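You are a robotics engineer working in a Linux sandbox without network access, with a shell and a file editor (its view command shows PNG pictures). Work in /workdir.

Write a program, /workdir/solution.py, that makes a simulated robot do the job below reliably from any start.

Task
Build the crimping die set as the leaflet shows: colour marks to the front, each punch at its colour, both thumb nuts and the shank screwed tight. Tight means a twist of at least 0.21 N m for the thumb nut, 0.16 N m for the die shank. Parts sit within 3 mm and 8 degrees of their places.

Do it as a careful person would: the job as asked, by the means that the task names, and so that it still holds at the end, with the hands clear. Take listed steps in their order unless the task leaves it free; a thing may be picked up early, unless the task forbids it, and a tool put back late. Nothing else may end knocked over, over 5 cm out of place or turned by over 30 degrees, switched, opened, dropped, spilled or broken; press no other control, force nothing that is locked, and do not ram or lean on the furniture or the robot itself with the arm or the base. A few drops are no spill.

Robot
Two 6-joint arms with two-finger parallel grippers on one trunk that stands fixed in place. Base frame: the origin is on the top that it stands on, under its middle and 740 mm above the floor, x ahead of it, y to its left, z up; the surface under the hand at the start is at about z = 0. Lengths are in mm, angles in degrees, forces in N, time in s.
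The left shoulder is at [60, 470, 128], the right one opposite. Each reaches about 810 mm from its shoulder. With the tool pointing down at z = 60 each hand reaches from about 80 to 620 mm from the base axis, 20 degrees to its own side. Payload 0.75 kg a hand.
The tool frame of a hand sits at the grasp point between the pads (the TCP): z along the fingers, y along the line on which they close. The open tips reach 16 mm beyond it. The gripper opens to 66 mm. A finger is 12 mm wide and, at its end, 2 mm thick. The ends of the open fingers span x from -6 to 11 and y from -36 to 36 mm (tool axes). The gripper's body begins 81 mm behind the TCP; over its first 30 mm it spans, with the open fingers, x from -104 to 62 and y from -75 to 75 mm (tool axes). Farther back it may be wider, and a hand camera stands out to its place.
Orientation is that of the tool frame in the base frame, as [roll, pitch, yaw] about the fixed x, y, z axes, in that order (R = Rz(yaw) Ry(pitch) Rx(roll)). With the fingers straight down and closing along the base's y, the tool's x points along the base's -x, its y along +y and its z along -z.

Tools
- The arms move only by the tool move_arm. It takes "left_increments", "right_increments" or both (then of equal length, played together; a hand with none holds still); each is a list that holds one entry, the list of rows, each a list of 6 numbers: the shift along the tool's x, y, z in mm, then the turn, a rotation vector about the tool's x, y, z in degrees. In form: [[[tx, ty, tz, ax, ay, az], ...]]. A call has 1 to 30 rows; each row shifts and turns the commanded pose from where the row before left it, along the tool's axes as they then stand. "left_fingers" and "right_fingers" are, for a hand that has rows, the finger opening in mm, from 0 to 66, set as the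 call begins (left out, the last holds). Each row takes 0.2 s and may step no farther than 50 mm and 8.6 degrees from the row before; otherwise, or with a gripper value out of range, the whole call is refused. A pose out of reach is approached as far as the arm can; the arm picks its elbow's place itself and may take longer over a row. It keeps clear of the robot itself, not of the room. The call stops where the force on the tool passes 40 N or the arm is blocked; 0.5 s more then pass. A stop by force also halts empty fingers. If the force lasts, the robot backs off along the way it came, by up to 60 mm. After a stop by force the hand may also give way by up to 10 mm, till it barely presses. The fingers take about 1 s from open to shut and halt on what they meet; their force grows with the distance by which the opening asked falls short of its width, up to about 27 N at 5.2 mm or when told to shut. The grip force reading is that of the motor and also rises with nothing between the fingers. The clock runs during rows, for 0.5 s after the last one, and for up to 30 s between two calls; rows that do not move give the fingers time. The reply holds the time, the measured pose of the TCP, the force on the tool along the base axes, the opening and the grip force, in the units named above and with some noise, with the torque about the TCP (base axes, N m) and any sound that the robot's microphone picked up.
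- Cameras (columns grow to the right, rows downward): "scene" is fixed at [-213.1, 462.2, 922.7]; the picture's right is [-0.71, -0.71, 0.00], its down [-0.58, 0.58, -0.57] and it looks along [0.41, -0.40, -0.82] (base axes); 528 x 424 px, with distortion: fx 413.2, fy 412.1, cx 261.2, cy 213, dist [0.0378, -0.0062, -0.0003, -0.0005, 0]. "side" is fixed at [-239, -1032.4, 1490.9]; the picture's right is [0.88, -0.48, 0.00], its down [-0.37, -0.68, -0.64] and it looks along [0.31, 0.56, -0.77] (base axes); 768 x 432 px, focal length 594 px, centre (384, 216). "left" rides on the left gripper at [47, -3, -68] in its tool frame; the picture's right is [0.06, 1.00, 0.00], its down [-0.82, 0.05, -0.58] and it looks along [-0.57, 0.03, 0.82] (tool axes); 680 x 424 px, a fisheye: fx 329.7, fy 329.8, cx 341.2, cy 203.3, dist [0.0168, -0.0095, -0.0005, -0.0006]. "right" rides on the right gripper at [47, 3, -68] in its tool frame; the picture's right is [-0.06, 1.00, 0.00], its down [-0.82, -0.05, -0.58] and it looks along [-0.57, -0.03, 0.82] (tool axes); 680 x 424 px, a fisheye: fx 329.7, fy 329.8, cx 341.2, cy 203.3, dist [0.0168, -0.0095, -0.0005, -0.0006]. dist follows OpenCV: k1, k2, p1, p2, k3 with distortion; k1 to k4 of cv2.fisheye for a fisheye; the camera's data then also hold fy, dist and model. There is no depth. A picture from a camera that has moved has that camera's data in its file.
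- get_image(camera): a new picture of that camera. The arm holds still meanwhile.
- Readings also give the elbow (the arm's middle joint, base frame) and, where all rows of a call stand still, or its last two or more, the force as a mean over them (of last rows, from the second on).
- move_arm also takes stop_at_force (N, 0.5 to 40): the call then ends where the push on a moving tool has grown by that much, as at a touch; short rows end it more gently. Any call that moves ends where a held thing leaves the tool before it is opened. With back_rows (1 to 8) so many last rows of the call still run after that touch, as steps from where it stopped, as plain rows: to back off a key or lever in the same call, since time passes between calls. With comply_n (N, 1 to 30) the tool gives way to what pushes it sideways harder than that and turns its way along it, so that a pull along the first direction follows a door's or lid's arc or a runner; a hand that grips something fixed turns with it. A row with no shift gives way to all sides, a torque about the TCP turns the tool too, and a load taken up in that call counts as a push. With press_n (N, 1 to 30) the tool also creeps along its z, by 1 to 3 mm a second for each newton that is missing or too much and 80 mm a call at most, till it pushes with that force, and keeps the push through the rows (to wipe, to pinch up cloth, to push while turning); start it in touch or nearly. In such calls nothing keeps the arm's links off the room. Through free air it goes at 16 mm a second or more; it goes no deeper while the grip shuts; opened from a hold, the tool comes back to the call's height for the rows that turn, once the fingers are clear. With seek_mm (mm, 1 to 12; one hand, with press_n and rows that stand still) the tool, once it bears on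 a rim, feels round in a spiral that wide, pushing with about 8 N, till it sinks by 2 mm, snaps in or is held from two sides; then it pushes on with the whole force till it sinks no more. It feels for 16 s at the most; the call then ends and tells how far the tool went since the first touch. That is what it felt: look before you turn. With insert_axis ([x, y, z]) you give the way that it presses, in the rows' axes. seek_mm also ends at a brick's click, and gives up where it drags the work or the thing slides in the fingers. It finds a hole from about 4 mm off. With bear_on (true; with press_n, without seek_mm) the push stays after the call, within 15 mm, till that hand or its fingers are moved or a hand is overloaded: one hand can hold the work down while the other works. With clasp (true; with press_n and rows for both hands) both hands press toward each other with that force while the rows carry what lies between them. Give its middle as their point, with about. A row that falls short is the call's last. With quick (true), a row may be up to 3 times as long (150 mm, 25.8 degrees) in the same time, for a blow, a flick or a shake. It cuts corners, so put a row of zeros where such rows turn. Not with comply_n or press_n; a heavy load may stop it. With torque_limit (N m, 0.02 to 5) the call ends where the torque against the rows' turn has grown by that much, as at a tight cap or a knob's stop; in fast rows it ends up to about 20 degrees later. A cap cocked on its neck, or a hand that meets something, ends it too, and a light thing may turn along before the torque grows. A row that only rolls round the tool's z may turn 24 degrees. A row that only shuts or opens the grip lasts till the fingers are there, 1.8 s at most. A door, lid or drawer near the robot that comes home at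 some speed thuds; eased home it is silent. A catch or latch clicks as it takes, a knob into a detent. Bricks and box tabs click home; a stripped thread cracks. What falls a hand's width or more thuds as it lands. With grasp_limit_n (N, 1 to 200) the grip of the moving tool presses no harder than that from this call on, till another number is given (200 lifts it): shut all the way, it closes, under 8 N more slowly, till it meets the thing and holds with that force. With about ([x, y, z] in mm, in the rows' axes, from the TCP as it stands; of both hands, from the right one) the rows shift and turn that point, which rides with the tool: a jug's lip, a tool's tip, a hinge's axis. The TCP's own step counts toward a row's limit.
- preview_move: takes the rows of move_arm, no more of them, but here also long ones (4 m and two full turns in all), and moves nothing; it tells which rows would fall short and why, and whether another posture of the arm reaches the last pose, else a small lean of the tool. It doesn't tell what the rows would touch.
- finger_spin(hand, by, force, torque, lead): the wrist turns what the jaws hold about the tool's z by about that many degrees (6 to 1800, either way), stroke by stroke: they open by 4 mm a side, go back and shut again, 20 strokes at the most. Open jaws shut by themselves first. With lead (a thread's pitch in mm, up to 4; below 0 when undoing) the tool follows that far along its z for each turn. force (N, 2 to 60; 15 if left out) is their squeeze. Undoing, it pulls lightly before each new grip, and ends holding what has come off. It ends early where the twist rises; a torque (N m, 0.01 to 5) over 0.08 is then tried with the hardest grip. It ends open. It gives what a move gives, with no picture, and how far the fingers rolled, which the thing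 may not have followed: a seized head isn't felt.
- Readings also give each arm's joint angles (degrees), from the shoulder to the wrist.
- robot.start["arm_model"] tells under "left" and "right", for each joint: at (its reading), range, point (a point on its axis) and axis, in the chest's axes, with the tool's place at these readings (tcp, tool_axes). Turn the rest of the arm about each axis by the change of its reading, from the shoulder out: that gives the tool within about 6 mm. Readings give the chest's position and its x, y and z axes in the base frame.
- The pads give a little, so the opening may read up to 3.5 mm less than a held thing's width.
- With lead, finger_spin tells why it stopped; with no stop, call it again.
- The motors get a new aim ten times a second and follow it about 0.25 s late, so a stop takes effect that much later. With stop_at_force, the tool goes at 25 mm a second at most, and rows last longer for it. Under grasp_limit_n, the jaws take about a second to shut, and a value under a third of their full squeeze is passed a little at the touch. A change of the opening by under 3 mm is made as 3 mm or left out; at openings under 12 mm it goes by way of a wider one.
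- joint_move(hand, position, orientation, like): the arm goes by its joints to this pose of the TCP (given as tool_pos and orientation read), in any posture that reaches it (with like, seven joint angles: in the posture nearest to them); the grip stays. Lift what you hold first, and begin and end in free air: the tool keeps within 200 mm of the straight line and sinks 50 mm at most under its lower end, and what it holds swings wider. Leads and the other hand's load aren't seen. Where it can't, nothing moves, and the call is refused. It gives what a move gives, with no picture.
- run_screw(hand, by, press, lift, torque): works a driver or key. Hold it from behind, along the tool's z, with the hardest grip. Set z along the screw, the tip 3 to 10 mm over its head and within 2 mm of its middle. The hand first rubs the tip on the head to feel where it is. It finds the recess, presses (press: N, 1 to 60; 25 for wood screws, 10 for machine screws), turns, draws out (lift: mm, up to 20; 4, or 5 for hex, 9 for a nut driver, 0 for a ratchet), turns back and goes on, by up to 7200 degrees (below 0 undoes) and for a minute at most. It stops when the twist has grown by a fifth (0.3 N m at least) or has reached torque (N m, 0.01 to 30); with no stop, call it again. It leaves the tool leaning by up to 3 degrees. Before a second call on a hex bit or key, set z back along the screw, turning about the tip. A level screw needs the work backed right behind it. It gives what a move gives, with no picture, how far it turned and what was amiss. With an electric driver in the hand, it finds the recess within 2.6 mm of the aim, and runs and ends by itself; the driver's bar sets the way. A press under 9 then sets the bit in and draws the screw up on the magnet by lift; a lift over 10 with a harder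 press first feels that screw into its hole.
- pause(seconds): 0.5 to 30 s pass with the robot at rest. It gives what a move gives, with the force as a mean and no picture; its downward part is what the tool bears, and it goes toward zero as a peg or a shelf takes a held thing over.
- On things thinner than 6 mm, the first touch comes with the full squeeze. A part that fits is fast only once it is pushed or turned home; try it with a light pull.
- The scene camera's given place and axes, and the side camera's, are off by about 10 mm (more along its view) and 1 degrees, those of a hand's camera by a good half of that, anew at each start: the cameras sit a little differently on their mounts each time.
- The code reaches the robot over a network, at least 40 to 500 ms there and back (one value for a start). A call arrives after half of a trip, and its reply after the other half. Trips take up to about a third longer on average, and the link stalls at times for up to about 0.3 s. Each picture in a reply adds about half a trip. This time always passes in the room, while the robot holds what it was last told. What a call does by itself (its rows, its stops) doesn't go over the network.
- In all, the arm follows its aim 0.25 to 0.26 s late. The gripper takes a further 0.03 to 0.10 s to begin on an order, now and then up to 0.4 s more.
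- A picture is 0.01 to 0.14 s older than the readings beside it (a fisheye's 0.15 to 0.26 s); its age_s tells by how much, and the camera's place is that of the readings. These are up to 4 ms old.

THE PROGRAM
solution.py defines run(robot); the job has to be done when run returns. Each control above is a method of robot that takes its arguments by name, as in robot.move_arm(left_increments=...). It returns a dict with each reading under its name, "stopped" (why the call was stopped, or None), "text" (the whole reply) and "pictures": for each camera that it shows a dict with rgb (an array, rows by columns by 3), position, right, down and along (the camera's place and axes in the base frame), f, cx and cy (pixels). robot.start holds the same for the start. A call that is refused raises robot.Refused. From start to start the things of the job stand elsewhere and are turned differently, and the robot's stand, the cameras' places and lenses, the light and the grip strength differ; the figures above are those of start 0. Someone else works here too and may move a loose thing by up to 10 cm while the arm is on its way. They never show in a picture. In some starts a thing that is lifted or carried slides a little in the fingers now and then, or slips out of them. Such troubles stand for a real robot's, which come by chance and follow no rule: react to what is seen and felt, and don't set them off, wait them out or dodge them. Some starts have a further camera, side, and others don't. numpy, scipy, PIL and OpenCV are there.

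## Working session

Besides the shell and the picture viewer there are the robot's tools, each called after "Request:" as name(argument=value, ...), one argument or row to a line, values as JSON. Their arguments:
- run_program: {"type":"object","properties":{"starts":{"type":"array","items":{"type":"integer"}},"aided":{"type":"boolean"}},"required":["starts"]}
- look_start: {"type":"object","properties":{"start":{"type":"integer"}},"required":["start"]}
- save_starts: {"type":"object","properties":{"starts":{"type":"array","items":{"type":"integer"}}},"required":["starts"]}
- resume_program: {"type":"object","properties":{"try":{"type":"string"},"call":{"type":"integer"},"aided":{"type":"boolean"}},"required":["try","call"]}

Start 0 reads:
t: 0.0
left_tool_pos: [394.8, 471.4, 202.3]
left_orientation: [180.0, -1.0, 179.9]
left_wrist_force: [-0.2, -0.2, -0.7]
left_torque: [0.01, 0.03, 0.01]
left_finger_gap: 66.0
left_grasp_force: 0.1
left_joint angles: [-0.3, -3.7, 0.0, 99.3, 0.0, 85.4, -0.4]
left_elbow: [99.9, 469.9, 431.2]
right_tool_pos: [394.0, -470.1, 201.7]
right_orientation: [-179.9, -1.3, -179.6]
right_wrist_force: [0.8, -0.1, 0.9]
right_torque: [0.01, 0.01, 0.0]
right_finger_gap: 66.0
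right_grasp_force: 0.1
right_joint angles: [0.0, -3.7, 0.0, 99.4, -0.1, 85.6, -0.4]
right_elbow: [99.8, -470.1, 430.9]
chest position: [-0.1, -0.1, 127.9]
chest axes: [[1.0, 0.0, 0.0], [0.0, 1.0, 0.0], [0.0, 0.0, 1.0]]
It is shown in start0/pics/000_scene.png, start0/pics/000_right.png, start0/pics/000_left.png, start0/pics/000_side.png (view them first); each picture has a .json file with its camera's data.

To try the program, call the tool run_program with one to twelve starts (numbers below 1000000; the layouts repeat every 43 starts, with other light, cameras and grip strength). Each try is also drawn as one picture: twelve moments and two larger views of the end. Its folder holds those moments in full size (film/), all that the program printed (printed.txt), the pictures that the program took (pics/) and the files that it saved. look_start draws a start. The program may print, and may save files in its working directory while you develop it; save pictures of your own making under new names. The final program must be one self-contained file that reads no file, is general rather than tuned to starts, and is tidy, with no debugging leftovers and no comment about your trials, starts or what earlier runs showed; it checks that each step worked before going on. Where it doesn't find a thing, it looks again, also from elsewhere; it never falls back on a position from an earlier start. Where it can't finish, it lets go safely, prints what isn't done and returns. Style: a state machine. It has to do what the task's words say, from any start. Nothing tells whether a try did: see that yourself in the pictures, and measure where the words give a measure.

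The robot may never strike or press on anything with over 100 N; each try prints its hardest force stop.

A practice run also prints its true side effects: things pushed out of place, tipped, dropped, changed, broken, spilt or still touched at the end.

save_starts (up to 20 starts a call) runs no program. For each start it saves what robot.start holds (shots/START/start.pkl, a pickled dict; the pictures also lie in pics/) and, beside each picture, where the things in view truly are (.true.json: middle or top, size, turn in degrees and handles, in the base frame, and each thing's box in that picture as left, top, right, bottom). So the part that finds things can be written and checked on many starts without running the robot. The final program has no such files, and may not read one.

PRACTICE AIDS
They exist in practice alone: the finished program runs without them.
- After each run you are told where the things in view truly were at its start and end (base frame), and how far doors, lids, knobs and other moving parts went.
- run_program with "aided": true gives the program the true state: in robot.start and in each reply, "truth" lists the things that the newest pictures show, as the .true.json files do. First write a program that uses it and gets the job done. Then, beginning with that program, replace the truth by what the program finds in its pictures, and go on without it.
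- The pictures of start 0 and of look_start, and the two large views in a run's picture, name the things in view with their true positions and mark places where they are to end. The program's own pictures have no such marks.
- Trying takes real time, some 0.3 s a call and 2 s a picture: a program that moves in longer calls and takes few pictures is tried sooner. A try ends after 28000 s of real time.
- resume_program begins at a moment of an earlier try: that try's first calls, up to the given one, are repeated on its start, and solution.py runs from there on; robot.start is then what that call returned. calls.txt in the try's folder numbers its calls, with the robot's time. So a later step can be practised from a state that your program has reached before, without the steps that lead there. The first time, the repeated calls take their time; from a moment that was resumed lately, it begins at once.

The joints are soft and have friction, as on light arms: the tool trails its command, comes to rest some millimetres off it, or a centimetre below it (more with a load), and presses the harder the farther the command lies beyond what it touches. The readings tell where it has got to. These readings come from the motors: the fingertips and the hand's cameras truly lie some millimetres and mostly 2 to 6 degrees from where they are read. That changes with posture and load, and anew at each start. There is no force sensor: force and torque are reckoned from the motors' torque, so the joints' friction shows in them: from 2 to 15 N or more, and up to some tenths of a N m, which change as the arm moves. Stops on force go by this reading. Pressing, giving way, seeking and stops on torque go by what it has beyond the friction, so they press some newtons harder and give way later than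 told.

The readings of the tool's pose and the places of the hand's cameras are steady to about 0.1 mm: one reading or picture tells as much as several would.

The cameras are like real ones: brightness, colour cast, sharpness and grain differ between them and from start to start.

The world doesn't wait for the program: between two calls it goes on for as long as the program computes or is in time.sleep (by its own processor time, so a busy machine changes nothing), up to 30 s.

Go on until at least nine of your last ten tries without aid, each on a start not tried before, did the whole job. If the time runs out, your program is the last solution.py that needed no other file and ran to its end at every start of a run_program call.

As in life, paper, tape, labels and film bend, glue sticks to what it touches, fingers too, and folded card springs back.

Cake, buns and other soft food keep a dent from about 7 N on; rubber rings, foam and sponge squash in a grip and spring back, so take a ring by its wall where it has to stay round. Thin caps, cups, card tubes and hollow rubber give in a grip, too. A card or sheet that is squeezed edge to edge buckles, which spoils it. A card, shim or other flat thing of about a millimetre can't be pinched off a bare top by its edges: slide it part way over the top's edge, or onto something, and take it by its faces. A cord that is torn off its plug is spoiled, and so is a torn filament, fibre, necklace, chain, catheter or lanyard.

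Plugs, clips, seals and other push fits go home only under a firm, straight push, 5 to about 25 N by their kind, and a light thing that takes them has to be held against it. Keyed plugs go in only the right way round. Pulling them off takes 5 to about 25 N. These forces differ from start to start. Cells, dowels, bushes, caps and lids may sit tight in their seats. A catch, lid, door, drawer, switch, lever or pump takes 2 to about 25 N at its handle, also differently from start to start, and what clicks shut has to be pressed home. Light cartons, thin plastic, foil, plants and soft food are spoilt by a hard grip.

```bash
cd /workdir; ls -laR . | head -50; cat start0/pics/*.json | head -150; nproc; free -g; python3 -c "import cv2, scipy, numpy; print(cv2.__version__, scipy.__version__, numpy.__version__)"
```

```text
.:
total 16
drwxr-xr-x  4 agent agent 4096 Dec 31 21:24 .
drwxr-xr-x 22 root  root  4096 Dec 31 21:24 ..
drwxr-xr-x  2 agent agent 4096 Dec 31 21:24 pics
drwxr-xr-x  3 agent agent 4096 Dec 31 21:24 start0

./pics:
total 8
drwxr-xr-x 2 agent agent 4096 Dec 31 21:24 .
drwxr-xr-x 4 agent agent 4096 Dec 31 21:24 ..

./start0:
total 12
drwxr-xr-x 3 agent agent 4096 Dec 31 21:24 .
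drwxr-xr-x 4 agent agent 4096 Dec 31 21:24 ..
drwxr-xr-x 2 agent agent 4096 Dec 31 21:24 pics

./start0/pics:
total 1400
drwxr-xr-x 2 agent agent   4096 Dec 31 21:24 .
drwxr-xr-x 3 agent agent   4096 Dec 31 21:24 ..
-rw-r--r-- 1 agent agent    273 Jan  1  1970 000_left.json
-rw-r--r-- 1 agent agent 334962 Jan  1  1970 000_left.png
-rw-r--r-- 1 agent agent    274 Jan  1  1970 000_right.json
-rw-r--r-- 1 agent agent 314675 Jan  1  1970 000_right.png
-rw-r--r-- 1 agent agent    276 Jan  1  1970 000_scene.json
-rw-r--r-- 1 agent agent 321321 Jan  1  1970 000_scene.png
-rw-r--r-- 1 agent agent    197 Jan  1  1970 000_side.json
-rw-r--r-- 1 agent agent 432882 Jan  1  1970 000_side.png
{"position": [348.6, 468.7, 271.4], "right": [-0.0586, 0.9983, 0.0021], "down": [0.8266, 0.0474, 0.5608], "along": [0.5597, 0.0346, -0.8279], "f": 329.7, "cx": 341.2, "cy": 203.3, "fy": 329.8, "dist": [0.0168, -0.0095, -0.0005, -0.0006], "model": "fisheye", "age_s": 0.181}{"position": [349.3, -466.6, 272.0], "right": [0.054, 0.9986, -0.0009], "down": [0.8294, -0.0444, 0.5569], "along": [0.556, -0.0308, -0.8306], "f": 329.7, "cx": 341.2, "cy": 203.3, "fy": 329.8, "dist": [0.0168, -0.0095, -0.0005, -0.0006], "model": "fisheye", "age_s": 0.188}{"position": [-213.1, 462.2, 922.7], "right": [-0.7061, -0.7082, 0.0], "down": [-0.5804, 0.5786, -0.573], "along": [0.4058, -0.4046, -0.8195], "f": 413.2, "cx": 261.2, "cy": 213.0, "fy": 412.1, "dist": [0.0378, -0.0062, -0.0003, -0.0005, 0], "model": "radial", "age_s": 0.092}{"position": [-239.0, -1032.4, 1490.9], "right": [0.8765, -0.4814, 0.0], "down": [-0.3716, -0.6767, -0.6356], "along": [0.306, 0.5571, -0.772], "f": 593.5, "cx": 384.0, "cy": 216.0, "age_s": 0.097}2
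               total        used        free      shared  buff/cache   available
Mem:               3           0           3           0           0           3
Swap:              0           0           0
4.12.0 1.16.1 2.3.5
```

View /workdir/start0/pics/000_scene.png

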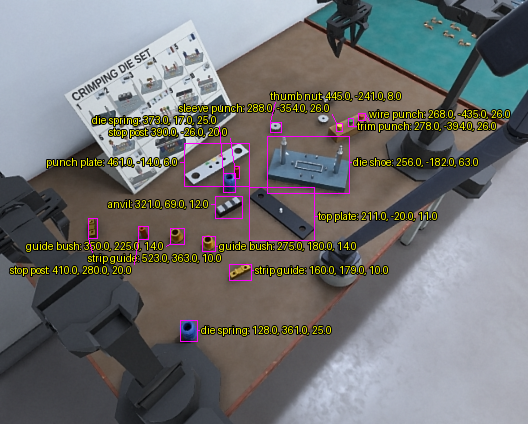

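View /workdir/start0/pics/000_right.png

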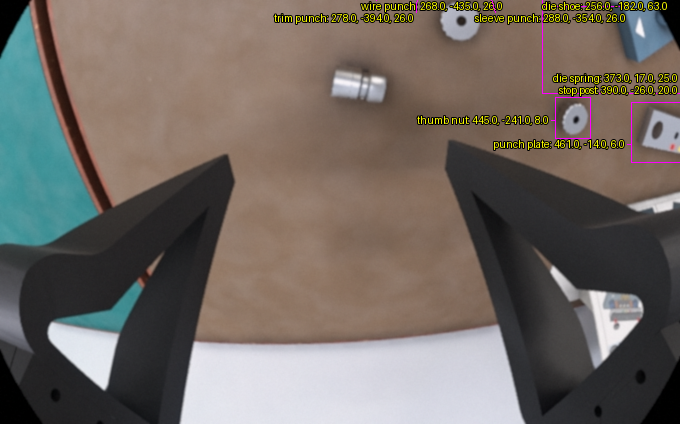

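View /workdir/start0/pics/000_left.png

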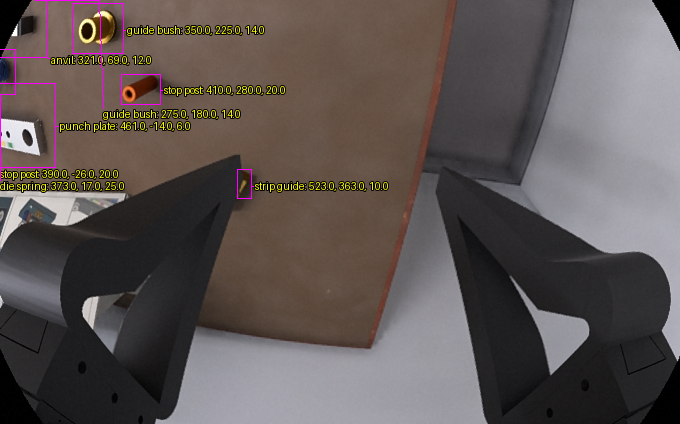

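View /workdir/start0/pics/000_side.png

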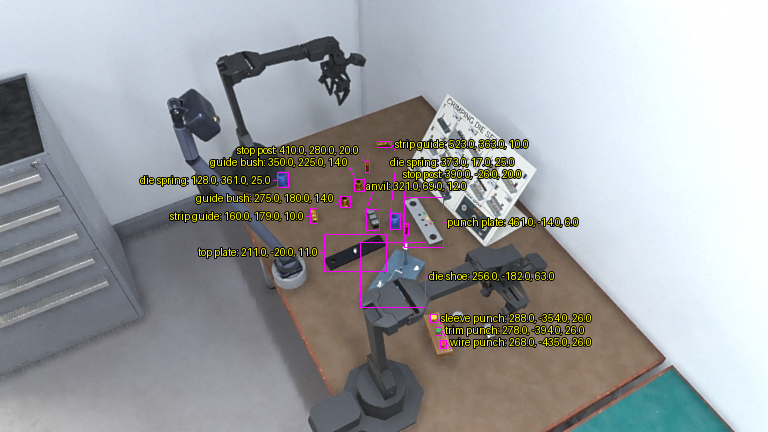

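Request:
save_starts(
  starts=[0,1,2,3,4,5,6,7,8,9,10,11,12,13,14,15,16,17,18,19],
)

```text
shots/0: start.pkl, pics/000_scene.true.json, pics/000_right.true.json, pics/000_left.true.json, pics/000_side.true.json
shots/1: start.pkl, pics/000_scene.true.json, pics/000_right.true.json, pics/000_left.true.json, pics/000_side.true.json
shots/2: start.pkl, pics/000_scene.true.json, pics/000_right.true.json, pics/000_left.true.json, pics/000_side.true.json
shots/3: start.pkl, pics/000_scene.true.json, pics/000_right.true.json, pics/000_left.true.json, pics/000_side.true.json
shots/4: start.pkl, pics/000_scene.true.json, pics/000_right.true.json, pics/000_left.true.json, pics/000_side.true.json
shots/5: start.pkl, pics/000_scene.true.json, pics/000_right.true.json, pics/000_left.true.json, pics/000_side.true.json
shots/6: start.pkl, pics/000_scene.true.json, pics/000_right.true.json, pics/000_left.true.json, pics/000_side.true.json
shots/7: start.pkl, pics/000_scene.true.json, pics/000_right.true.json, pics/000_left.true.json, pics/000_side.true.json
shots/8: start.pkl, pics/000_scene.true.json, pics/000_right.true.json, pics/000_left.true.json, pics/000_side.true.json
shots/9: start.pkl, pics/000_scene.true.json, pics/000_right.true.json, pics/000_left.true.json, pics/000_side.true.json
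shots/10: start.pkl, pics/000_scene.true.json, pics/000_right.true.json, pics/000_left.true.json, pics/000_side.true.json
shots/11: start.pkl, pics/000_scene.true.json, pics/000_right.true.json, pics/000_left.true.json, pics/000_side.true.json
shots/12: start.pkl, pics/000_scene.true.json, pics/000_right.true.json, pics/000_left.true.json, pics/000_side.true.json
shots/13: start.pkl, pics/000_scene.true.json, pics/000_right.true.json, pics/000_left.true.json, pics/000_side.true.json
shots/14: start.pkl, pics/000_scene.true.json, pics/000_right.true.json, pics/000_left.true.json, pics/000_side.true.json
shots/15: start.pkl, pics/000_scene.true.json, pics/000_right.true.json, pics/000_left.true.json, pics/000_side.true.json
shots/16: start.pkl, pics/000_scene.true.json, pics/000_right.true.json, pics/000_left.true.json, pics/000_side.true.json
shots/17: start.pkl, pics/000_scene.true.json, pics/000_right.true.json, pics/000_left.true.json, pics/000_side.true.json
shots/18: start.pkl, pics/000_scene.true.json, pics/000_right.true.json, pics/000_left.true.json, pics/000_side.true.json
shots/19: start.pkl, pics/000_scene.true.json, pics/000_right.true.json, pics/000_left.true.json, pics/000_side.true.json
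```

```bash
cd /workdir; ls -R shots | head -40; cat shots/0/pics/*scene.true.json; python3 -c "
import pickle
d=pickle.load(open('shots/0/start.pkl','rb'))
for k,v in d.items():
    if k!='pictures': print(k, v)
"
```

```text
shots:
0
1
10
11
12
13
14
15
16
17
18
19
2
3
4
5
6
7
8
9

shots/0:
pics
start.pkl

shots/0/pics:
000_left.json
000_left.png
000_left.true.json
000_right.json
000_right.png
000_right.true.json
000_scene.json
000_scene.png
000_scene.true.json
000_side.json
000_side.png
000_side.true.json

{"time_s": 0.0, "things": [{"name": "die shoe", "centre": [256.0, -182.0, 63.0], "size": [220.0, 104.0, 125.0], "yaw": 32.0, "tilt": 0, "foot_top_z": [0.0, 125.0], "box": [267, 136, 349, 193]}, {"name": "anvil", "centre": [321.0, 69.0, 12.0], "size": [70.0, 20.0, 24.0], "yaw": -99.0, "tilt": 0, "foot_top_z": [0.0, 24.0], "box": [215, 196, 242, 218]}, {"name": "strip guide", "centre": [160.0, 179.0, 10.0], "size": [52.0, 14.0, 19.0], "yaw": 76.0, "tilt": 0, "foot_top_z": [0.0, 19.0], "box": [229, 264, 251, 280]}, {"name": "stop post", "centre": [390.0, -26.0, 20.0], "size": [14.0, 14.0, 40.0], "yaw": -41.0, "tilt": 0, "foot_top_z": [0.0, 40.0], "box": [234, 166, 239, 178]}, {"name": "die spring", "centre": [373.0, 17.0, 25.0], "size": [30.0, 30.0, 50.0], "yaw": 176.0, "tilt": 0, "foot_top_z": [0.0, 50.0], "box": [223, 173, 235, 192]}, {"name": "guide bush", "centre": [350.0, 225.0, 14.0], "size": [31.0, 31.0, 27.0], "yaw": -38.0, "tilt": 0, "foot_top_z": [0.0, 27.0], "box": [170, 228, 184, 244]}, {"name": "strip guide", "centre": [523.0, 363.0, 10.0], "size": [52.0, 14.0, 19.0], "yaw": 151.0, "tilt": 0, "foot_top_z": [0.0, 19.0], "box": [88, 218, 97, 238]}, {"name": "stop post", "centre": [410.0, 280.0, 20.0], "size": [14.0, 14.0, 40.0], "yaw": -51.0, "tilt": 0, "foot_top_z":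 [0.0, 40.0], "box": [138, 226, 148, 239]}, {"name": "die spring", "centre": [128.0, 361.0, 25.0], "size": [30.0, 30.0, 50.0], "yaw": -56.0, "tilt": 0, "foot_top_z": [0.0, 50.0], "box": [180, 320, 197, 341]}, {"name": "guide bush", "centre": [275.0, 180.0, 14.0], "size": [31.0, 31.0, 27.0], "yaw": 179.0, "tilt": 0, "foot_top_z": [0.0, 27.0], "box": [202, 236, 215, 251]}, {"name": "punch plate", "centre": [461.0, -14.0, 6.0], "size": [196.0, 46.0, 12.0], "yaw": 84.0, "tilt": 0, "foot_top_z": [0.0, 12.0], "box": [184, 143, 249, 186]}, {"name": "wire punch", "centre": [268.0, -435.0, 26.0], "size": [17.0, 17.0, 44.0], "yaw": -104.0, "tilt": 0, "foot_top_z": [4.0, 48.0], "box": [358, 113, 365, 120]}, {"name": "sleeve punch", "centre": [288.0, -354.0, 26.0], "size": [17.0, 17.0, 44.0], "yaw": -104.0, "tilt": 0, "foot_top_z": [4.0, 48.0], "box": [336, 123, 342, 131]}, {"name": "trim punch", "centre": [278.0, -394.0, 26.0], "size": [17.0, 17.0, 44.0], "yaw": -104.0, "tilt": 0, "foot_top_z": [4.0, 48.0], "box": [348, 118, 353, 126]}, {"name": "top plate", "centre": [211.0, -20.0, 11.0], "size": [196.0, 46.0, 22.0], "yaw": -179.0, "tilt": 0, "foot_top_z": [0.0, 22.0], "box": [249, 187, 314, 240]}, {"name": "thumb nut", "centre": [445.0, -241.0, 8.0], "size": [30.0, 30.0, 16.0], "yaw": -76.0, "tilt": 0, "foot_top_z": [0.0, 16.0], "box": [270, 122, 281, 132]}]}stopped None
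text t: 0.0
left_tool_pos: [394.8, 471.4, 202.3]
left_orientation: [180.0, -1.0, 179.9]
left_wrist_force: [-0.2, -0.2, -0.7]
left_torque: [0.01, 0.03, 0.01]
left_finger_gap: 66.0
left_grasp_force: 0.1
left_joint angles: [-0.3, -3.7, 0.0, 99.3, 0.0, 85.4, -0.4]
left_elbow: [99.9, 469.9, 431.2]
right_tool_pos: [394.0, -470.1, 201.7]
right_orientation: [-179.9, -1.3, -179.6]
right_wrist_force: [0.8, -0.1, 0.9]
right_torque: [0.01, 0.01, 0.0]
right_finger_gap: 66.0
right_grasp_force: 0.1
right_joint angles: [0.0, -3.7, 0.0, 99.4, -0.1, 85.6, -0.4]
right_elbow: [99.8, -470.1, 430.9]
chest position: [-0.1, -0.1, 127.9]
chest axes: [[1.0, 0.0, 0.0], [0.0, 1.0, 0.0], [0.0, 0.0, 1.0]]
t 0.0
left_tool_pos [394.8, 471.4, 202.3]
left_orientation [180.0, -1.0, 179.9]
left_wrist_force [-0.2, -0.2, -0.7]
left_torque [0.01, 0.03, 0.01]
left_finger_gap 66.0
left_grasp_force 0.1
left_joint angles [-0.3, -3.7, 0.0, 99.3, 0.0, 85.4, -0.4]
left_elbow [99.9, 469.9, 431.2]
right_tool_pos [394.0, -470.1, 201.7]
right_orientation [-179.9, -1.3, -179.6]
right_wrist_force [0.8, -0.1, 0.9]
right_torque [0.01, 0.01, 0.0]
right_finger_gap 66.0
right_grasp_force 0.1
right_joint angles [0.0, -3.7, 0.0, 99.4, -0.1, 85.6, -0.4]
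right_elbow [99.8, -470.1, 430.9]
chest position [-0.1, -0.1, 127.9]
chest axes [[1.0, 0.0, 0.0], [0.0, 1.0, 0.0], [0.0, 0.0, 1.0]]
arm_model {'left': {'at': [-0.25, -3.73, 0.0, 99.32, 0.04, 85.43, -0.36], 'range': [[-175.0, 175.0], [-104.0, 70.0], [0.0, 0.0], [2.0, 178.0], [-175.0, 175.0], [-105.0, 126.0], [-175.0, 175.0]], 'point': [[60.0, 470.0, -48.0], [60.0, 470.0, 0.0], [60.0, 470.0, 0.0], [99.9, 470.2, 303.3], [299.0, 471.0, 283.8], [398.5, 471.5, 274.1], [396.6, 471.4, 169.3]], 'axis': [[0.0, 0.0, -1.0], [-0.0044, 1.0, 0.0], [0.0, 0.0, 0.0], [-0.0044, 1.0, 0.0], [-0.9952, -0.0044, 0.0974], [-0.0045, 1.0, -0.0007], [0.0178, 0.0008, 0.9998]], 'slides': [False, False, False, False, False, False, False], 'tcp': [395.0, 471.3, 74.3], 'tool_axes': [[-0.9999, 0.0011, 0.017], [0.0011, 1.0, -0.0008], [-0.017, -0.0008, -0.9999]]}, 'right': {'at': [0.03, -3.7, 0.0, 99.42, -0.1, 85.57, -0.36], 'range': [[-175.0, 175.0], [-104.0, 70.0], [0.0, 0.0], [2.0, 178.0], [-175.0, 175.0], [-105.0, 126.0], [-175.0, 175.0]], 'point': [[60.0, -470.0, -48.0], [60.0, -470.0, 0.0], [60.0, -470.0, 0.0], [100.1, -470.0, 303.2], [299.1, -469.9, 283.3], [398.6, -469.8, 273.3], [396.2, -470.0, 168.6]], 'axis': [[0.0, 0.0, 1.0], [-0.0005, 1.0, 0.0], [0.0, 0.0, 0.0], [-0.0005, 1.0, 0.0], [0.995, 0.0005, -0.0998], [-0.0007, 1.0, -0.0017], [-0.0227, -0.0017, -0.9997]], 'slides': [False, False, False, False, False, False, False], 'tcp': [394.1, -470.2, 73.6], 'tool_axes': [[-0.9997, -0.0061, 0.0219], [-0.0061, 1.0, -0.0015], [-0.0219, -0.0017, -0.9998]]}}
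```

Request:
save_starts(
  starts=[20,21,22,23,24,25],
)

```text
shots/20: start.pkl, pics/000_scene.true.json, pics/000_right.true.json, pics/000_left.true.json, pics/000_side.true.json
shots/21: start.pkl, pics/000_scene.true.json, pics/000_right.true.json, pics/000_left.true.json, pics/000_side.true.json
shots/22: start.pkl, pics/000_scene.true.json, pics/000_right.true.json, pics/000_left.true.json, pics/000_side.true.json
shots/23: start.pkl, pics/000_scene.true.json, pics/000_right.true.json, pics/000_left.true.json, pics/000_side.true.json
shots/24: start.pkl, pics/000_scene.true.json, pics/000_right.true.json, pics/000_left.true.json, pics/000_side.true.json
shots/25: start.pkl, pics/000_scene.true.json, pics/000_right.true.json, pics/000_left.true.json, pics/000_side.true.json
```

```bash
cd /workdir; mkdir -p tmp; cat > tmp/m.py <<'E'
import cv2, numpy as np
ims=[cv2.imread(f'shots/{i}/pics/000_scene.png') for i in range(12)]
print([i.shape for i in ims])
ims=[cv2.resize(i,(528,424)) for i in ims]
cv2.imwrite('tmp/m1.png',np.vstack([np.hstack(ims[i*3:i*3+3]) for i in range(2)]))
cv2.imwrite('tmp/m2.png',np.vstack([np.hstack(ims[6+i*3:6+i*3+3]) for i in range(2)]))
cv2.imwrite('tmp/a.png',cv2.resize(ims[0][0:350,50:400],None,fx=4,fy=4,interpolation=cv2.INTER_CUBIC))
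E
python3 tmp/m.py
```

```text
[(424, 528, 3), (424, 528, 3), (424, 528, 3), (424, 528, 3), (424, 528, 3), (424, 528, 3), (424, 528, 3), (424, 528, 3), (424, 528, 3), (424, 528, 3), (424, 528, 3), (424, 528, 3)]
```

View /workdir/tmp/m1.png

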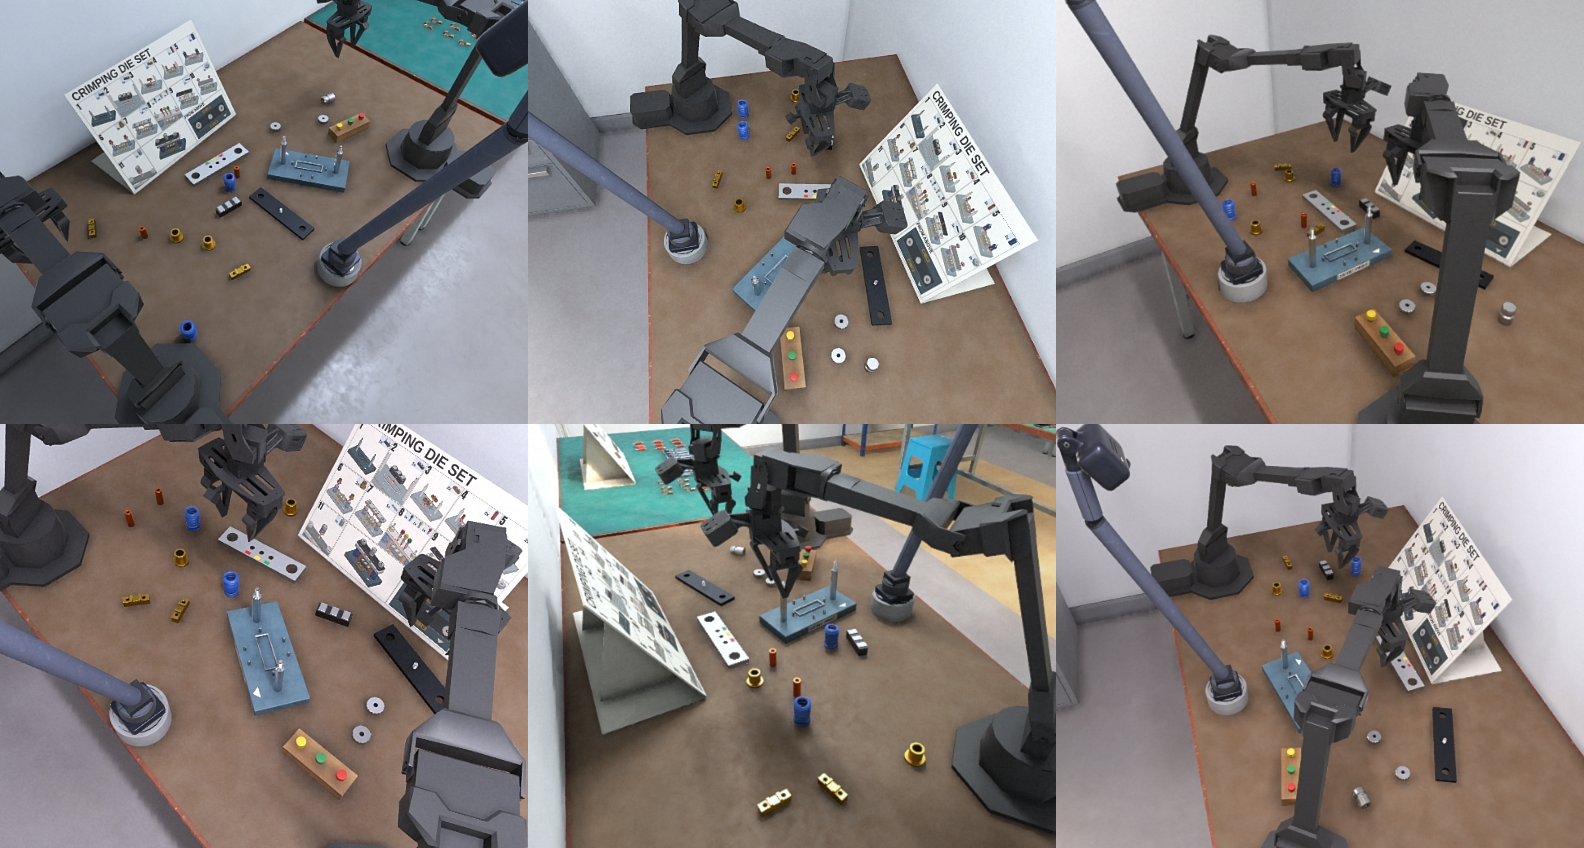

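View /workdir/tmp/a.png

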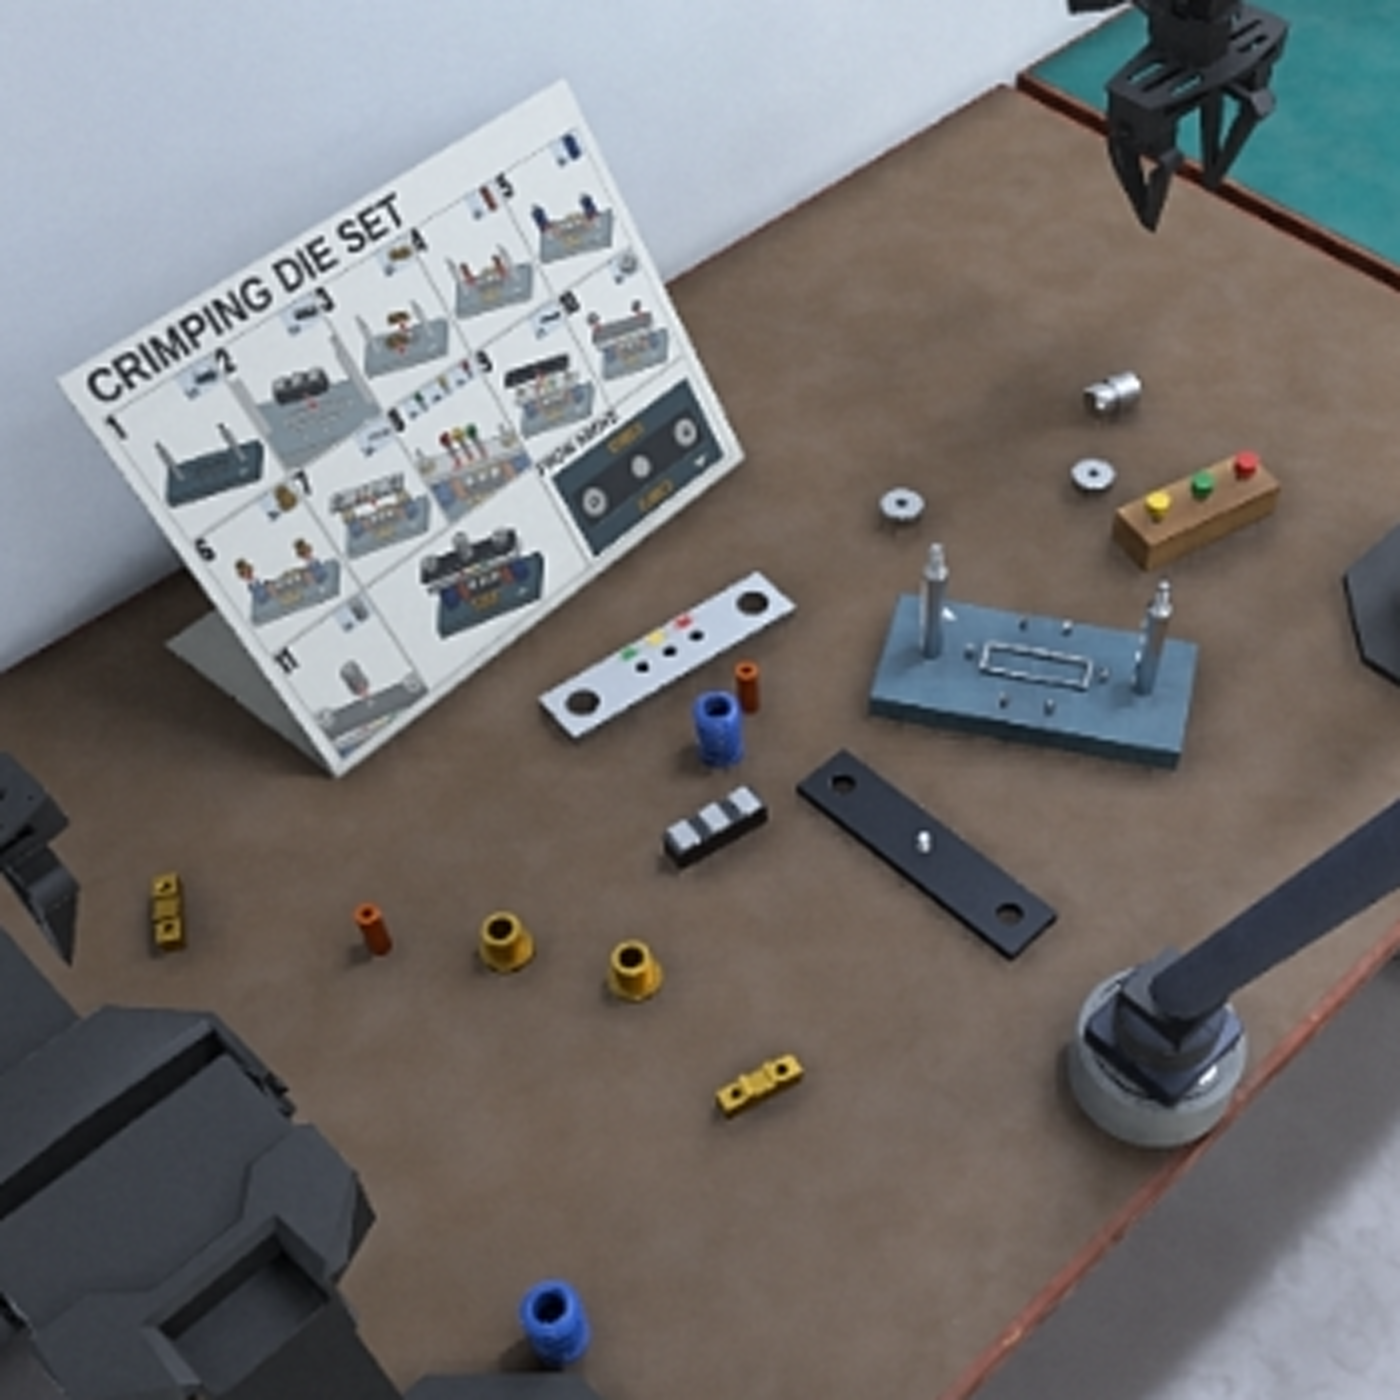

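```bash
cd /workdir; cat > tmp/t.py <<'E'
import json,glob,sys
def truth(s):
    out=[]
    for f in sorted(glob.glob(f'shots/{s}/pics/*.true.json')):
        for t in json.load(open(f))['things']:
            if not any(o['name']==t['name'] and o['centre']==t['centre'] for o in out): out.append(t)
    return sorted(out,key=lambda t:t['name'])
if __name__=='__main__':
  for s in range(26):
    T=truth(s)
    print(s,len(T),len(glob.glob(f'shots/{s}/pics/*.true.json')),'; '.join(f"{t['name']} {t['centre'][0]:.0f},{t['centre'][1]:.0f} y{t['yaw']:.0f}"+(f" T{t['tilt']}" if t['tilt'] else '') for t in T if t['name'] in('die shoe','punch plate','top plate','anvil','die shank','trim punch','thumb nut')))
  sizes={}
  keys=set()
  for s in range(26):
    for t in truth(s):
        sizes.setdefault(t['name'],set()).add((tuple(t['size']),tuple(t['foot_top_z']),t['tilt']))
        keys|=set(t)
  for k,v in sizes.items(): print(k,v)
  print(keys)
E
python3 tmp/t.py
```

```text
0 16 4 anvil 321,69 y-99; die shoe 256,-182 y32; punch plate 461,-14 y84; thumb nut 445,-241 y-76; top plate 211,-20 y-179; trim punch 278,-394 y-104
1 16 4 anvil 434,270 y-108; die shoe 216,-115 y38; punch plate 351,97 y-12; thumb nut 335,-261 y33; top plate 439,-186 y-97; trim punch 210,-319 y-95
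2 16 4 anvil 407,65 y84; die shoe 220,-52 y-2; punch plate 314,126 y88; thumb nut 239,-251 y-79; top plate 414,-202 y106; trim punch 140,-289 y-96
3 16 4 anvil 413,-69 y-64; die shoe 249,-51 y-117; punch plate 408,143 y-75; thumb nut 328,-257 y-62; top plate 444,-252 y78; trim punch 175,-266 y-83
4 16 4 anvil 149,90 y85; die shoe 199,-54 y-165; punch plate 419,-44 y-84; thumb nut 247,-277 y-105; top plate 402,-275 y-66; trim punch 110,-268 y-122
5 16 4 anvil 378,384 y-86; die shoe 172,-34 y100; punch plate 451,-18 y93; thumb nut 304,-219 y-125; top plate 455,-278 y67; trim punch 93,-261 y-104
6 16 4 anvil 94,-78 y-95; die shoe 273,-161 y-102; punch plate 515,69 y-92; thumb nut 394,-268 y-64; top plate 475,-173 y76; trim punch 267,-375 y-66
7 16 4 anvil 90,-137 y-114; die shoe 251,-97 y-93; punch plate 436,22 y98; thumb nut 312,-258 y-108; top plate 381,-255 y-95; trim punch 173,-319 y-115
8 16 4 anvil 285,245 y-138; die shoe 226,-19 y110; punch plate 446,129 y-119; thumb nut 375,-236 y-100; top plate 424,-89 y64; trim punch 262,-249 y-61
9 16 4 anvil 262,226 y-8; die shoe 307,43 y-96; punch plate 441,158 y82; thumb nut 268,-195 y-121; top plate 482,-168 y106; trim punch 185,-277 y-82
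10 16 4 anvil 290,98 y-119; die shoe 224,-112 y8; punch plate 433,46 y110; thumb nut 397,-155 y-103; top plate 470,-195 y-89; trim punch 216,-341 y-113
11 16 4 anvil 325,254 y136; die shoe 312,-67 y87; punch plate 419,96 y-92; thumb nut 240,-225 y-36; top plate 432,-230 y-77; trim punch 278,-342 y-83
12 16 4 anvil 17,-100 y40; die shoe 216,-154 y-75; punch plate 370,19 y90; thumb nut 260,-313 y-85; top plate 345,-237 y-97; trim punch 189,-410 y-78
13 16 4 anvil 95,59 y-72; die shoe 238,-50 y-90; punch plate 437,143 y-5; thumb nut 297,-250 y-81; top plate 377,-214 y91; trim punch 131,-200 y-96
14 16 4 anvil 438,194 y-167; die shoe 292,-154 y-170; punch plate 396,34 y-98; thumb nut 323,-265 y160; top plate 454,-220 y-90; trim punch 152,-306 y-52
15 16 4 anvil 155,344 y-52; die shoe 185,152 y131; punch plate 467,91 y-101; thumb nut 432,-201 y-109; top plate 266,-64 y11; trim punch 200,-209 y-106
16 16 4 anvil 275,409 y174; die shoe 206,-79 y-163; punch plate 356,154 y-84; thumb nut 243,-195 y-84; top plate 368,-256 y-91; trim punch 152,-244 y-105
17 16 4 anvil 578,219 y-24; die shoe 261,-7 y-71; punch plate 454,-11 y-88; thumb nut 335,-213 y-105; top plate 471,-252 y-113; trim punch 243,-247 y-62
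18 16 4 anvil 281,331 y128; die shoe 163,-47 y60; punch plate 348,118 y-110; thumb nut 275,-235 y-75; top plate 328,-97 y-91; trim punch 72,-267 y-120
19 16 4 anvil 209,192 y123; die shoe 181,-90 y-157; punch plate 405,167 y100; thumb nut 318,-238 y-93; top plate 396,-187 y93; trim punch 188,-276 y-97
20 16 4 anvil 133,51 y29; die shoe 184,-148 y123; punch plate 310,95 y-89; thumb nut 302,-326 y-110; top plate 411,-216 y-80; trim punch 208,-395 y-62
21 16 4 anvil 144,57 y150; die shoe 307,-45 y-99; punch plate 474,148 y91; thumb nut 309,-273 y108; top plate 436,-196 y-87; trim punch 134,-246 y-55
22 16 4 anvil 128,150 y-63; die shoe 280,-40 y-91; punch plate 430,73 y89; thumb nut 297,-200 y-114; top plate 435,-233 y-81; trim punch 156,-233 y-104
23 16 4 anvil 317,305 y92; die shoe 255,-45 y-87; punch plate 398,70 y-90; thumb nut 247,-199 y-122; top plate 382,-173 y-90; trim punch 153,-242 y-61
24 16 4 anvil 307,12 y-24; die shoe 240,-155 y-16; punch plate 459,-8 y-78; thumb nut 442,-224 y-157; top plate 558,-327 y-79; trim punch 289,-395 y-96
25 16 4 anvil 416,-148 y-153; die shoe 158,-134 y-91; punch plate 439,25 y-84; thumb nut 376,-320 y-65; top plate 442,-333 y85; trim punch 273,-305 y-111
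anvil {((70.0, 20.0, 24.0), (0.0, 24.0), 0)}
die shoe {((220.0, 104.0, 125.0), (0.0, 125.0), 0)}
die spring {((30.0, 30.0, 50.0), (0.0, 50.0), 0)}
guide bush {((31.0, 31.0, 27.0), (0.0, 27.0), 0)}
punch plate {((196.0, 46.0, 12.0), (0.0, 12.0), 0)}
sleeve punch {((17.0, 17.0, 44.0), (4.0, 48.0), 0), ((17.0, 17.0, 44.0), (0.0, 44.0), 0)}
stop post {((14.0, 14.0, 40.0), (0.0, 40.0), 0)}
strip guide {((52.0, 14.0, 19.0), (0.0, 19.0), 0)}
thumb nut {((30.0, 30.0, 16.0), (0.0, 16.0), 0)}
top plate {((196.0, 46.0, 22.0), (0.0, 22.0), 0)}
trim punch {((17.0, 17.0, 44.0), (4.0, 48.0), 0)}
wire punch {((17.0, 17.0, 44.0), (4.0, 48.0), 0)}
{'box', 'centre', 'size', 'foot_top_z', 'name', 'tilt', 'yaw'}
```

View /workdir/tmp/m2.png

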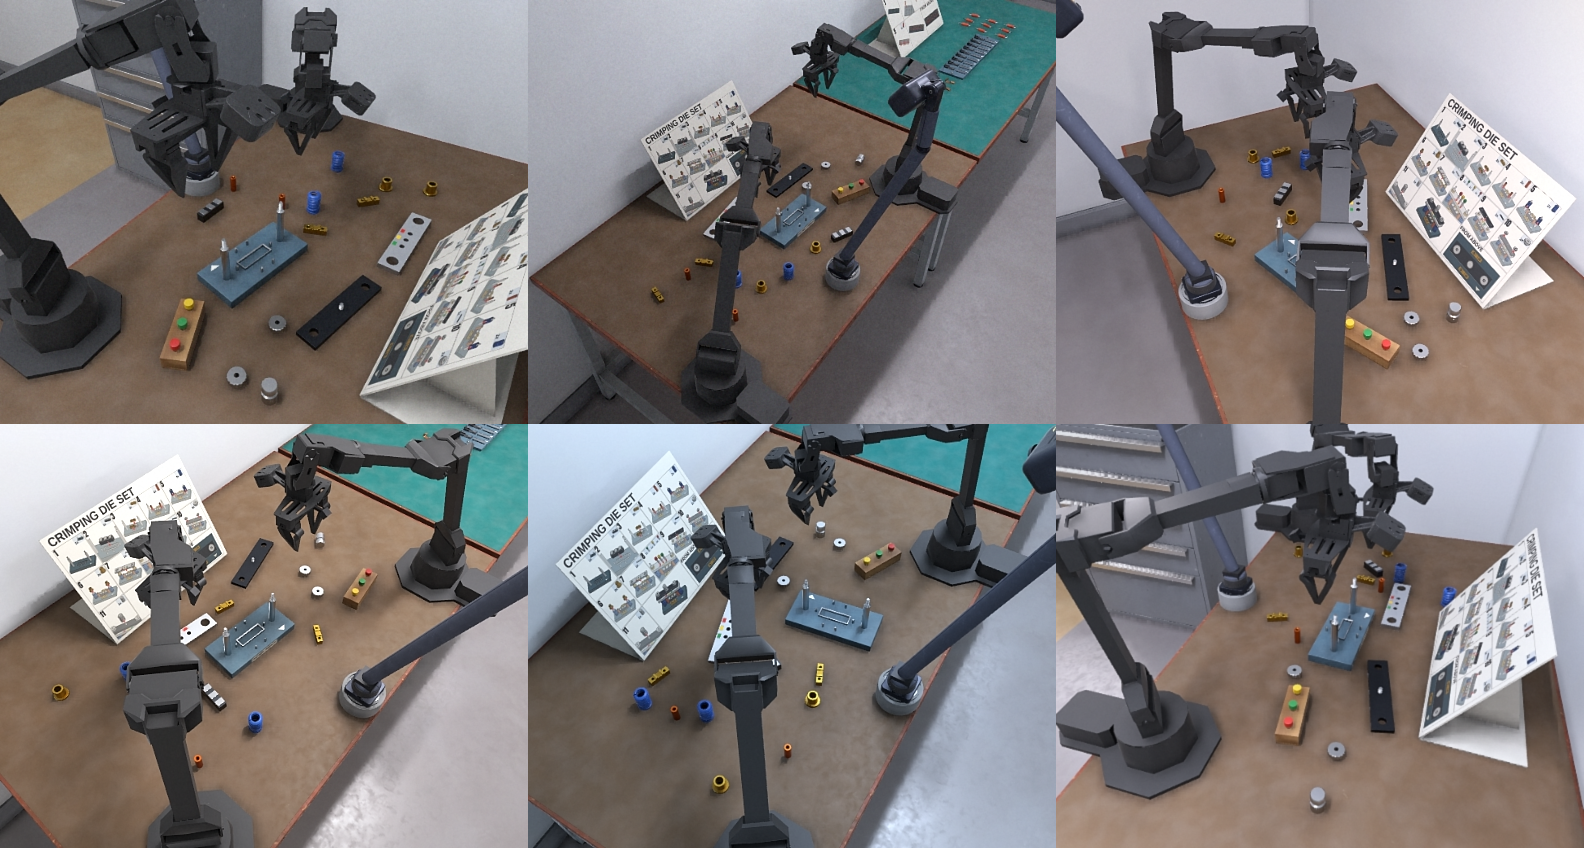

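```bash
cd /workdir; cat > tmp/t2.py <<'E'
import sys,pickle; sys.path.insert(0,'tmp')
from t import truth
import numpy as np,cv2
for s in range(26):
    d=pickle.load(open(f'shots/{s}/start.pkl','rb'))
    print(s,d['left_tool_pos'],d['right_tool_pos'],d['chest position'],list(d['pictures']),d['pictures']['scene']['position'], d['arm_model']['left']['point'][1], [ (t['name'],t['centre']) for t in truth(s) if 'punch' in t['name'] and t['foot_top_z'][0]==0 and t['name']!='punch plate'])
tiles=[]
for s in range(26):
    im=np.full((330,420,3),255,np.uint8)
    P=lambda x,y:(int(210-y*0.36),int(290-x*0.4))
    cv2.circle(im,P(60,470),35,(0,0,0));cv2.circle(im,P(60,-470),35,(0,0,0));cv2.circle(im,P(0,0),3,(0,0,0))
    for t in truth(s):
        a=np.radians(t['yaw']);c=np.array(t['centre'][:2]);u=np.array([np.cos(a),np.sin(a)]);v=np.array([-u[1],u[0]])
        pts=[P(*(c+u*i*t['size'][0]/2+v*j*t['size'][1]/2)) for i,j in((1,1),(1,-1),(-1,-1),(-1,1))]
        col={'die shoe':(150,120,50),'anvil':(0,0,0),'strip guide':(0,150,200),'stop post':(0,60,220),'die spring':(255,0,0),'guide bush':(0,200,200),'punch plate':(180,180,180),'top plate':(50,50,50),'thumb nut':(120,120,120)}.get(t['name'],(0,180,0))
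        cv2.fillPoly(im,[np.array(pts)],col)
    cv2.putText(im,str(s),(5,20),0,0.7,(0,0,0),2); cv2.rectangle(im,(0,0),(419,329),(0,0,0))
    tiles.append(im)
cv2.imwrite('tmp/l.png',np.vstack([np.hstack(tiles[i*4:i*4+4]) for i in range(5)]))
print(d['pictures']['left'].keys())
E
python3 tmp/t2.py; pip list 2>/dev/null | head -50; which gcc g++ cc
```

```text
0 [394.8, 471.4, 202.3] [394.0, -470.1, 201.7] [-0.1, -0.1, 127.9] ['scene', 'right', 'left', 'side'] [-213.1  462.2  922.7] [60.0, 470.0, 0.0] []
1 [335.6, 107.7, 216.9] [302.8, -183.2, 254.1] [-0.0, -0.1, 128.0] ['scene', 'right', 'left', 'side'] [ 174.4 -476.9  931.2] [60.0, 470.0, 0.0] []
2 [338.8, 95.4, 216.8] [320.9, -145.6, 217.7] [-0.0, 0.1, 128.1] ['scene', 'right', 'left', 'side'] [-260.1 -649.   654.9] [60.0, 470.0, 0.0] []
3 [281.7, 62.2, 267.7] [385.4, -266.6, 218.3] [0.1, 0.0, 128.1] ['scene', 'right', 'left', 'side'] [-103.8 -401.5  905.7] [60.0, 470.0, 0.0] []
4 [338.5, 98.1, 217.2] [359.3, -212.2, 218.4] [-0.2, 0.1, 128.0] ['scene', 'right', 'left', 'side'] [569.6 727.8 626.1] [60.0, 470.0, 0.0] []
5 [325.9, 138.0, 269.8] [327.6, -128.5, 217.8] [-0.0, 0.0, 127.8] ['scene', 'right', 'left', 'side'] [ -24.6 -873.8 1142.7] [60.0, 470.0, 0.0] []
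6 [287.1, 9.7, 216.6] [311.8, -339.6, 348.3] [-0.1, -0.3, 127.9] ['scene', 'right', 'left', 'side'] [ 641.7 -700.3  675.8] [60.0, 470.0, 0.0] []
7 [287.5, 2.1, 215.9] [381.6, -425.5, 289.5] [-0.1, 0.1, 128.0] ['scene', 'right', 'left', 'side'] [-500.5  946.6 1344.5] [60.0, 470.0, 0.0] []
8 [312.2, 166.0, 268.6] [276.4, -79.0, 270.3] [0.0, 0.1, 128.1] ['scene', 'right', 'left', 'side'] [-108.9 -794.5  980.6] [60.0, 470.0, 0.0] []
9 [373.9, 186.1, 216.5] [272.2, -93.6, 275.6] [-0.1, -0.0, 128.0] ['scene', 'right', 'left', 'side'] [-135.3  519.6  957.1] [60.0, 470.0, 0.0] []
10 [347.8, 54.2, 216.6] [352.8, -222.9, 218.4] [0.1, -0.1, 128.0] ['scene', 'right', 'left', 'side'] [-120.1  674.  1134.2] [60.0, 470.0, 0.0] []
11 [345.5, 68.2, 216.8] [321.0, -268.3, 278.6] [-0.1, 0.1, 128.0] ['scene', 'right', 'left', 'side'] [ 464.9 -838.1  655.6] [60.0, 470.0, 0.0] []
12 [394.3, 470.3, 201.8] [246.3, -370.1, 317.9] [-0.1, 0.1, 127.9] ['scene', 'right', 'left', 'side'] [  -1.4 -618.1  890.3] [60.0, 470.0, 0.0] []
13 [346.8, 59.2, 215.5] [296.9, -192.3, 275.8] [0.1, -0.0, 128.2] ['scene', 'right', 'left', 'side'] [-239.8  675.7 1115.1] [60.0, 470.0, 0.0] []
14 [343.2, 81.3, 217.1] [286.1, -208.7, 296.5] [0.0, 0.0, 128.1] ['scene', 'right', 'left', 'side'] [-365.3 -555.3  673.8] [60.0, 470.0, 0.0] [('sleeve punch', [359.0, -326.0, 22.0])]
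15 [327.9, 261.0, 264.8] [350.5, -30.1, 216.5] [0.0, 0.0, 128.0] ['scene', 'right', 'left', 'side'] [ -572.  -1035.7  1118.2] [60.0, 470.0, 0.0] []
16 [335.1, 109.6, 217.3] [267.6, -106.3, 275.1] [0.1, 0.1, 127.9] ['scene', 'right', 'left', 'side'] [-153.2  433.4  915.2] [60.0, 470.0, 0.0] []
17 [329.7, 125.1, 217.7] [359.6, -211.3, 218.9] [-0.0, 0.1, 128.1] ['scene', 'right', 'left', 'side'] [ 467.   987.4 1467.9] [60.0, 470.0, 0.0] []
18 [320.4, 147.1, 217.6] [324.0, -136.7, 217.8] [-0.0, 0.1, 128.0] ['scene', 'right', 'left', 'side'] [-310.2 -568.3  626.2] [60.0, 470.0, 0.0] []
19 [350.1, 39.8, 215.8] [308.3, -172.7, 239.6] [-0.1, 0.0, 128.0] ['scene', 'right', 'left', 'side'] [607.3 989.  849.5] [60.0, 470.0, 0.0] []
20 [396.3, 469.8, 292.6] [280.3, -311.2, 299.4] [-0.0, 0.3, 127.9] ['scene', 'right', 'left', 'side'] [-333.5  599.5  649.7] [60.0, 470.0, 0.0] []
21 [330.1, 128.0, 266.7] [352.9, -222.3, 218.7] [-0.1, 0.1, 127.8] ['scene', 'right', 'left', 'side'] [-363.5 -514.8  658.6] [60.0, 470.0, 0.0] []
22 [323.1, 144.0, 253.7] [338.0, -95.7, 217.7] [0.0, -0.1, 128.0] ['scene', 'right', 'left', 'side'] [ -67.6  760.7 1144. ] [60.0, 470.0, 0.0] []
23 [322.8, 142.8, 217.3] [326.0, -132.6, 244.4] [0.1, 0.1, 128.3] ['scene', 'right', 'left', 'side'] [-332.9 -540.9  701.7] [60.0, 470.0, 0.0] []
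24 [348.0, 52.4, 216.5] [420.4, -349.6, 218.7] [-0.1, -0.0, 128.0] ['scene', 'right', 'left', 'side'] [  60.  -688.   847.1] [60.0, 470.0, 0.0] []
25 [350.6, 37.3, 216.0] [271.2, -227.3, 314.6] [-0.3, -0.0, 127.9] ['scene', 'right', 'left', 'side'] [  433.3 -1131.    817.6] [60.0, 470.0, 0.0] []
dict_keys(['position', 'right', 'down', 'along', 'f', 'cx', 'cy', 'fy', 'dist', 'model', 'age_s', 'rgb'])which: no gcc in (/usr/local/sbin:/usr/local/bin:/usr/sbin:/usr/bin:/sbin:/bin)
which: no g++ in (/usr/local/sbin:/usr/local/bin:/usr/sbin:/usr/bin:/sbin:/bin)
which: no cc in (/usr/local/sbin:/usr/local/bin:/usr/sbin:/usr/bin:/sbin:/bin)
```

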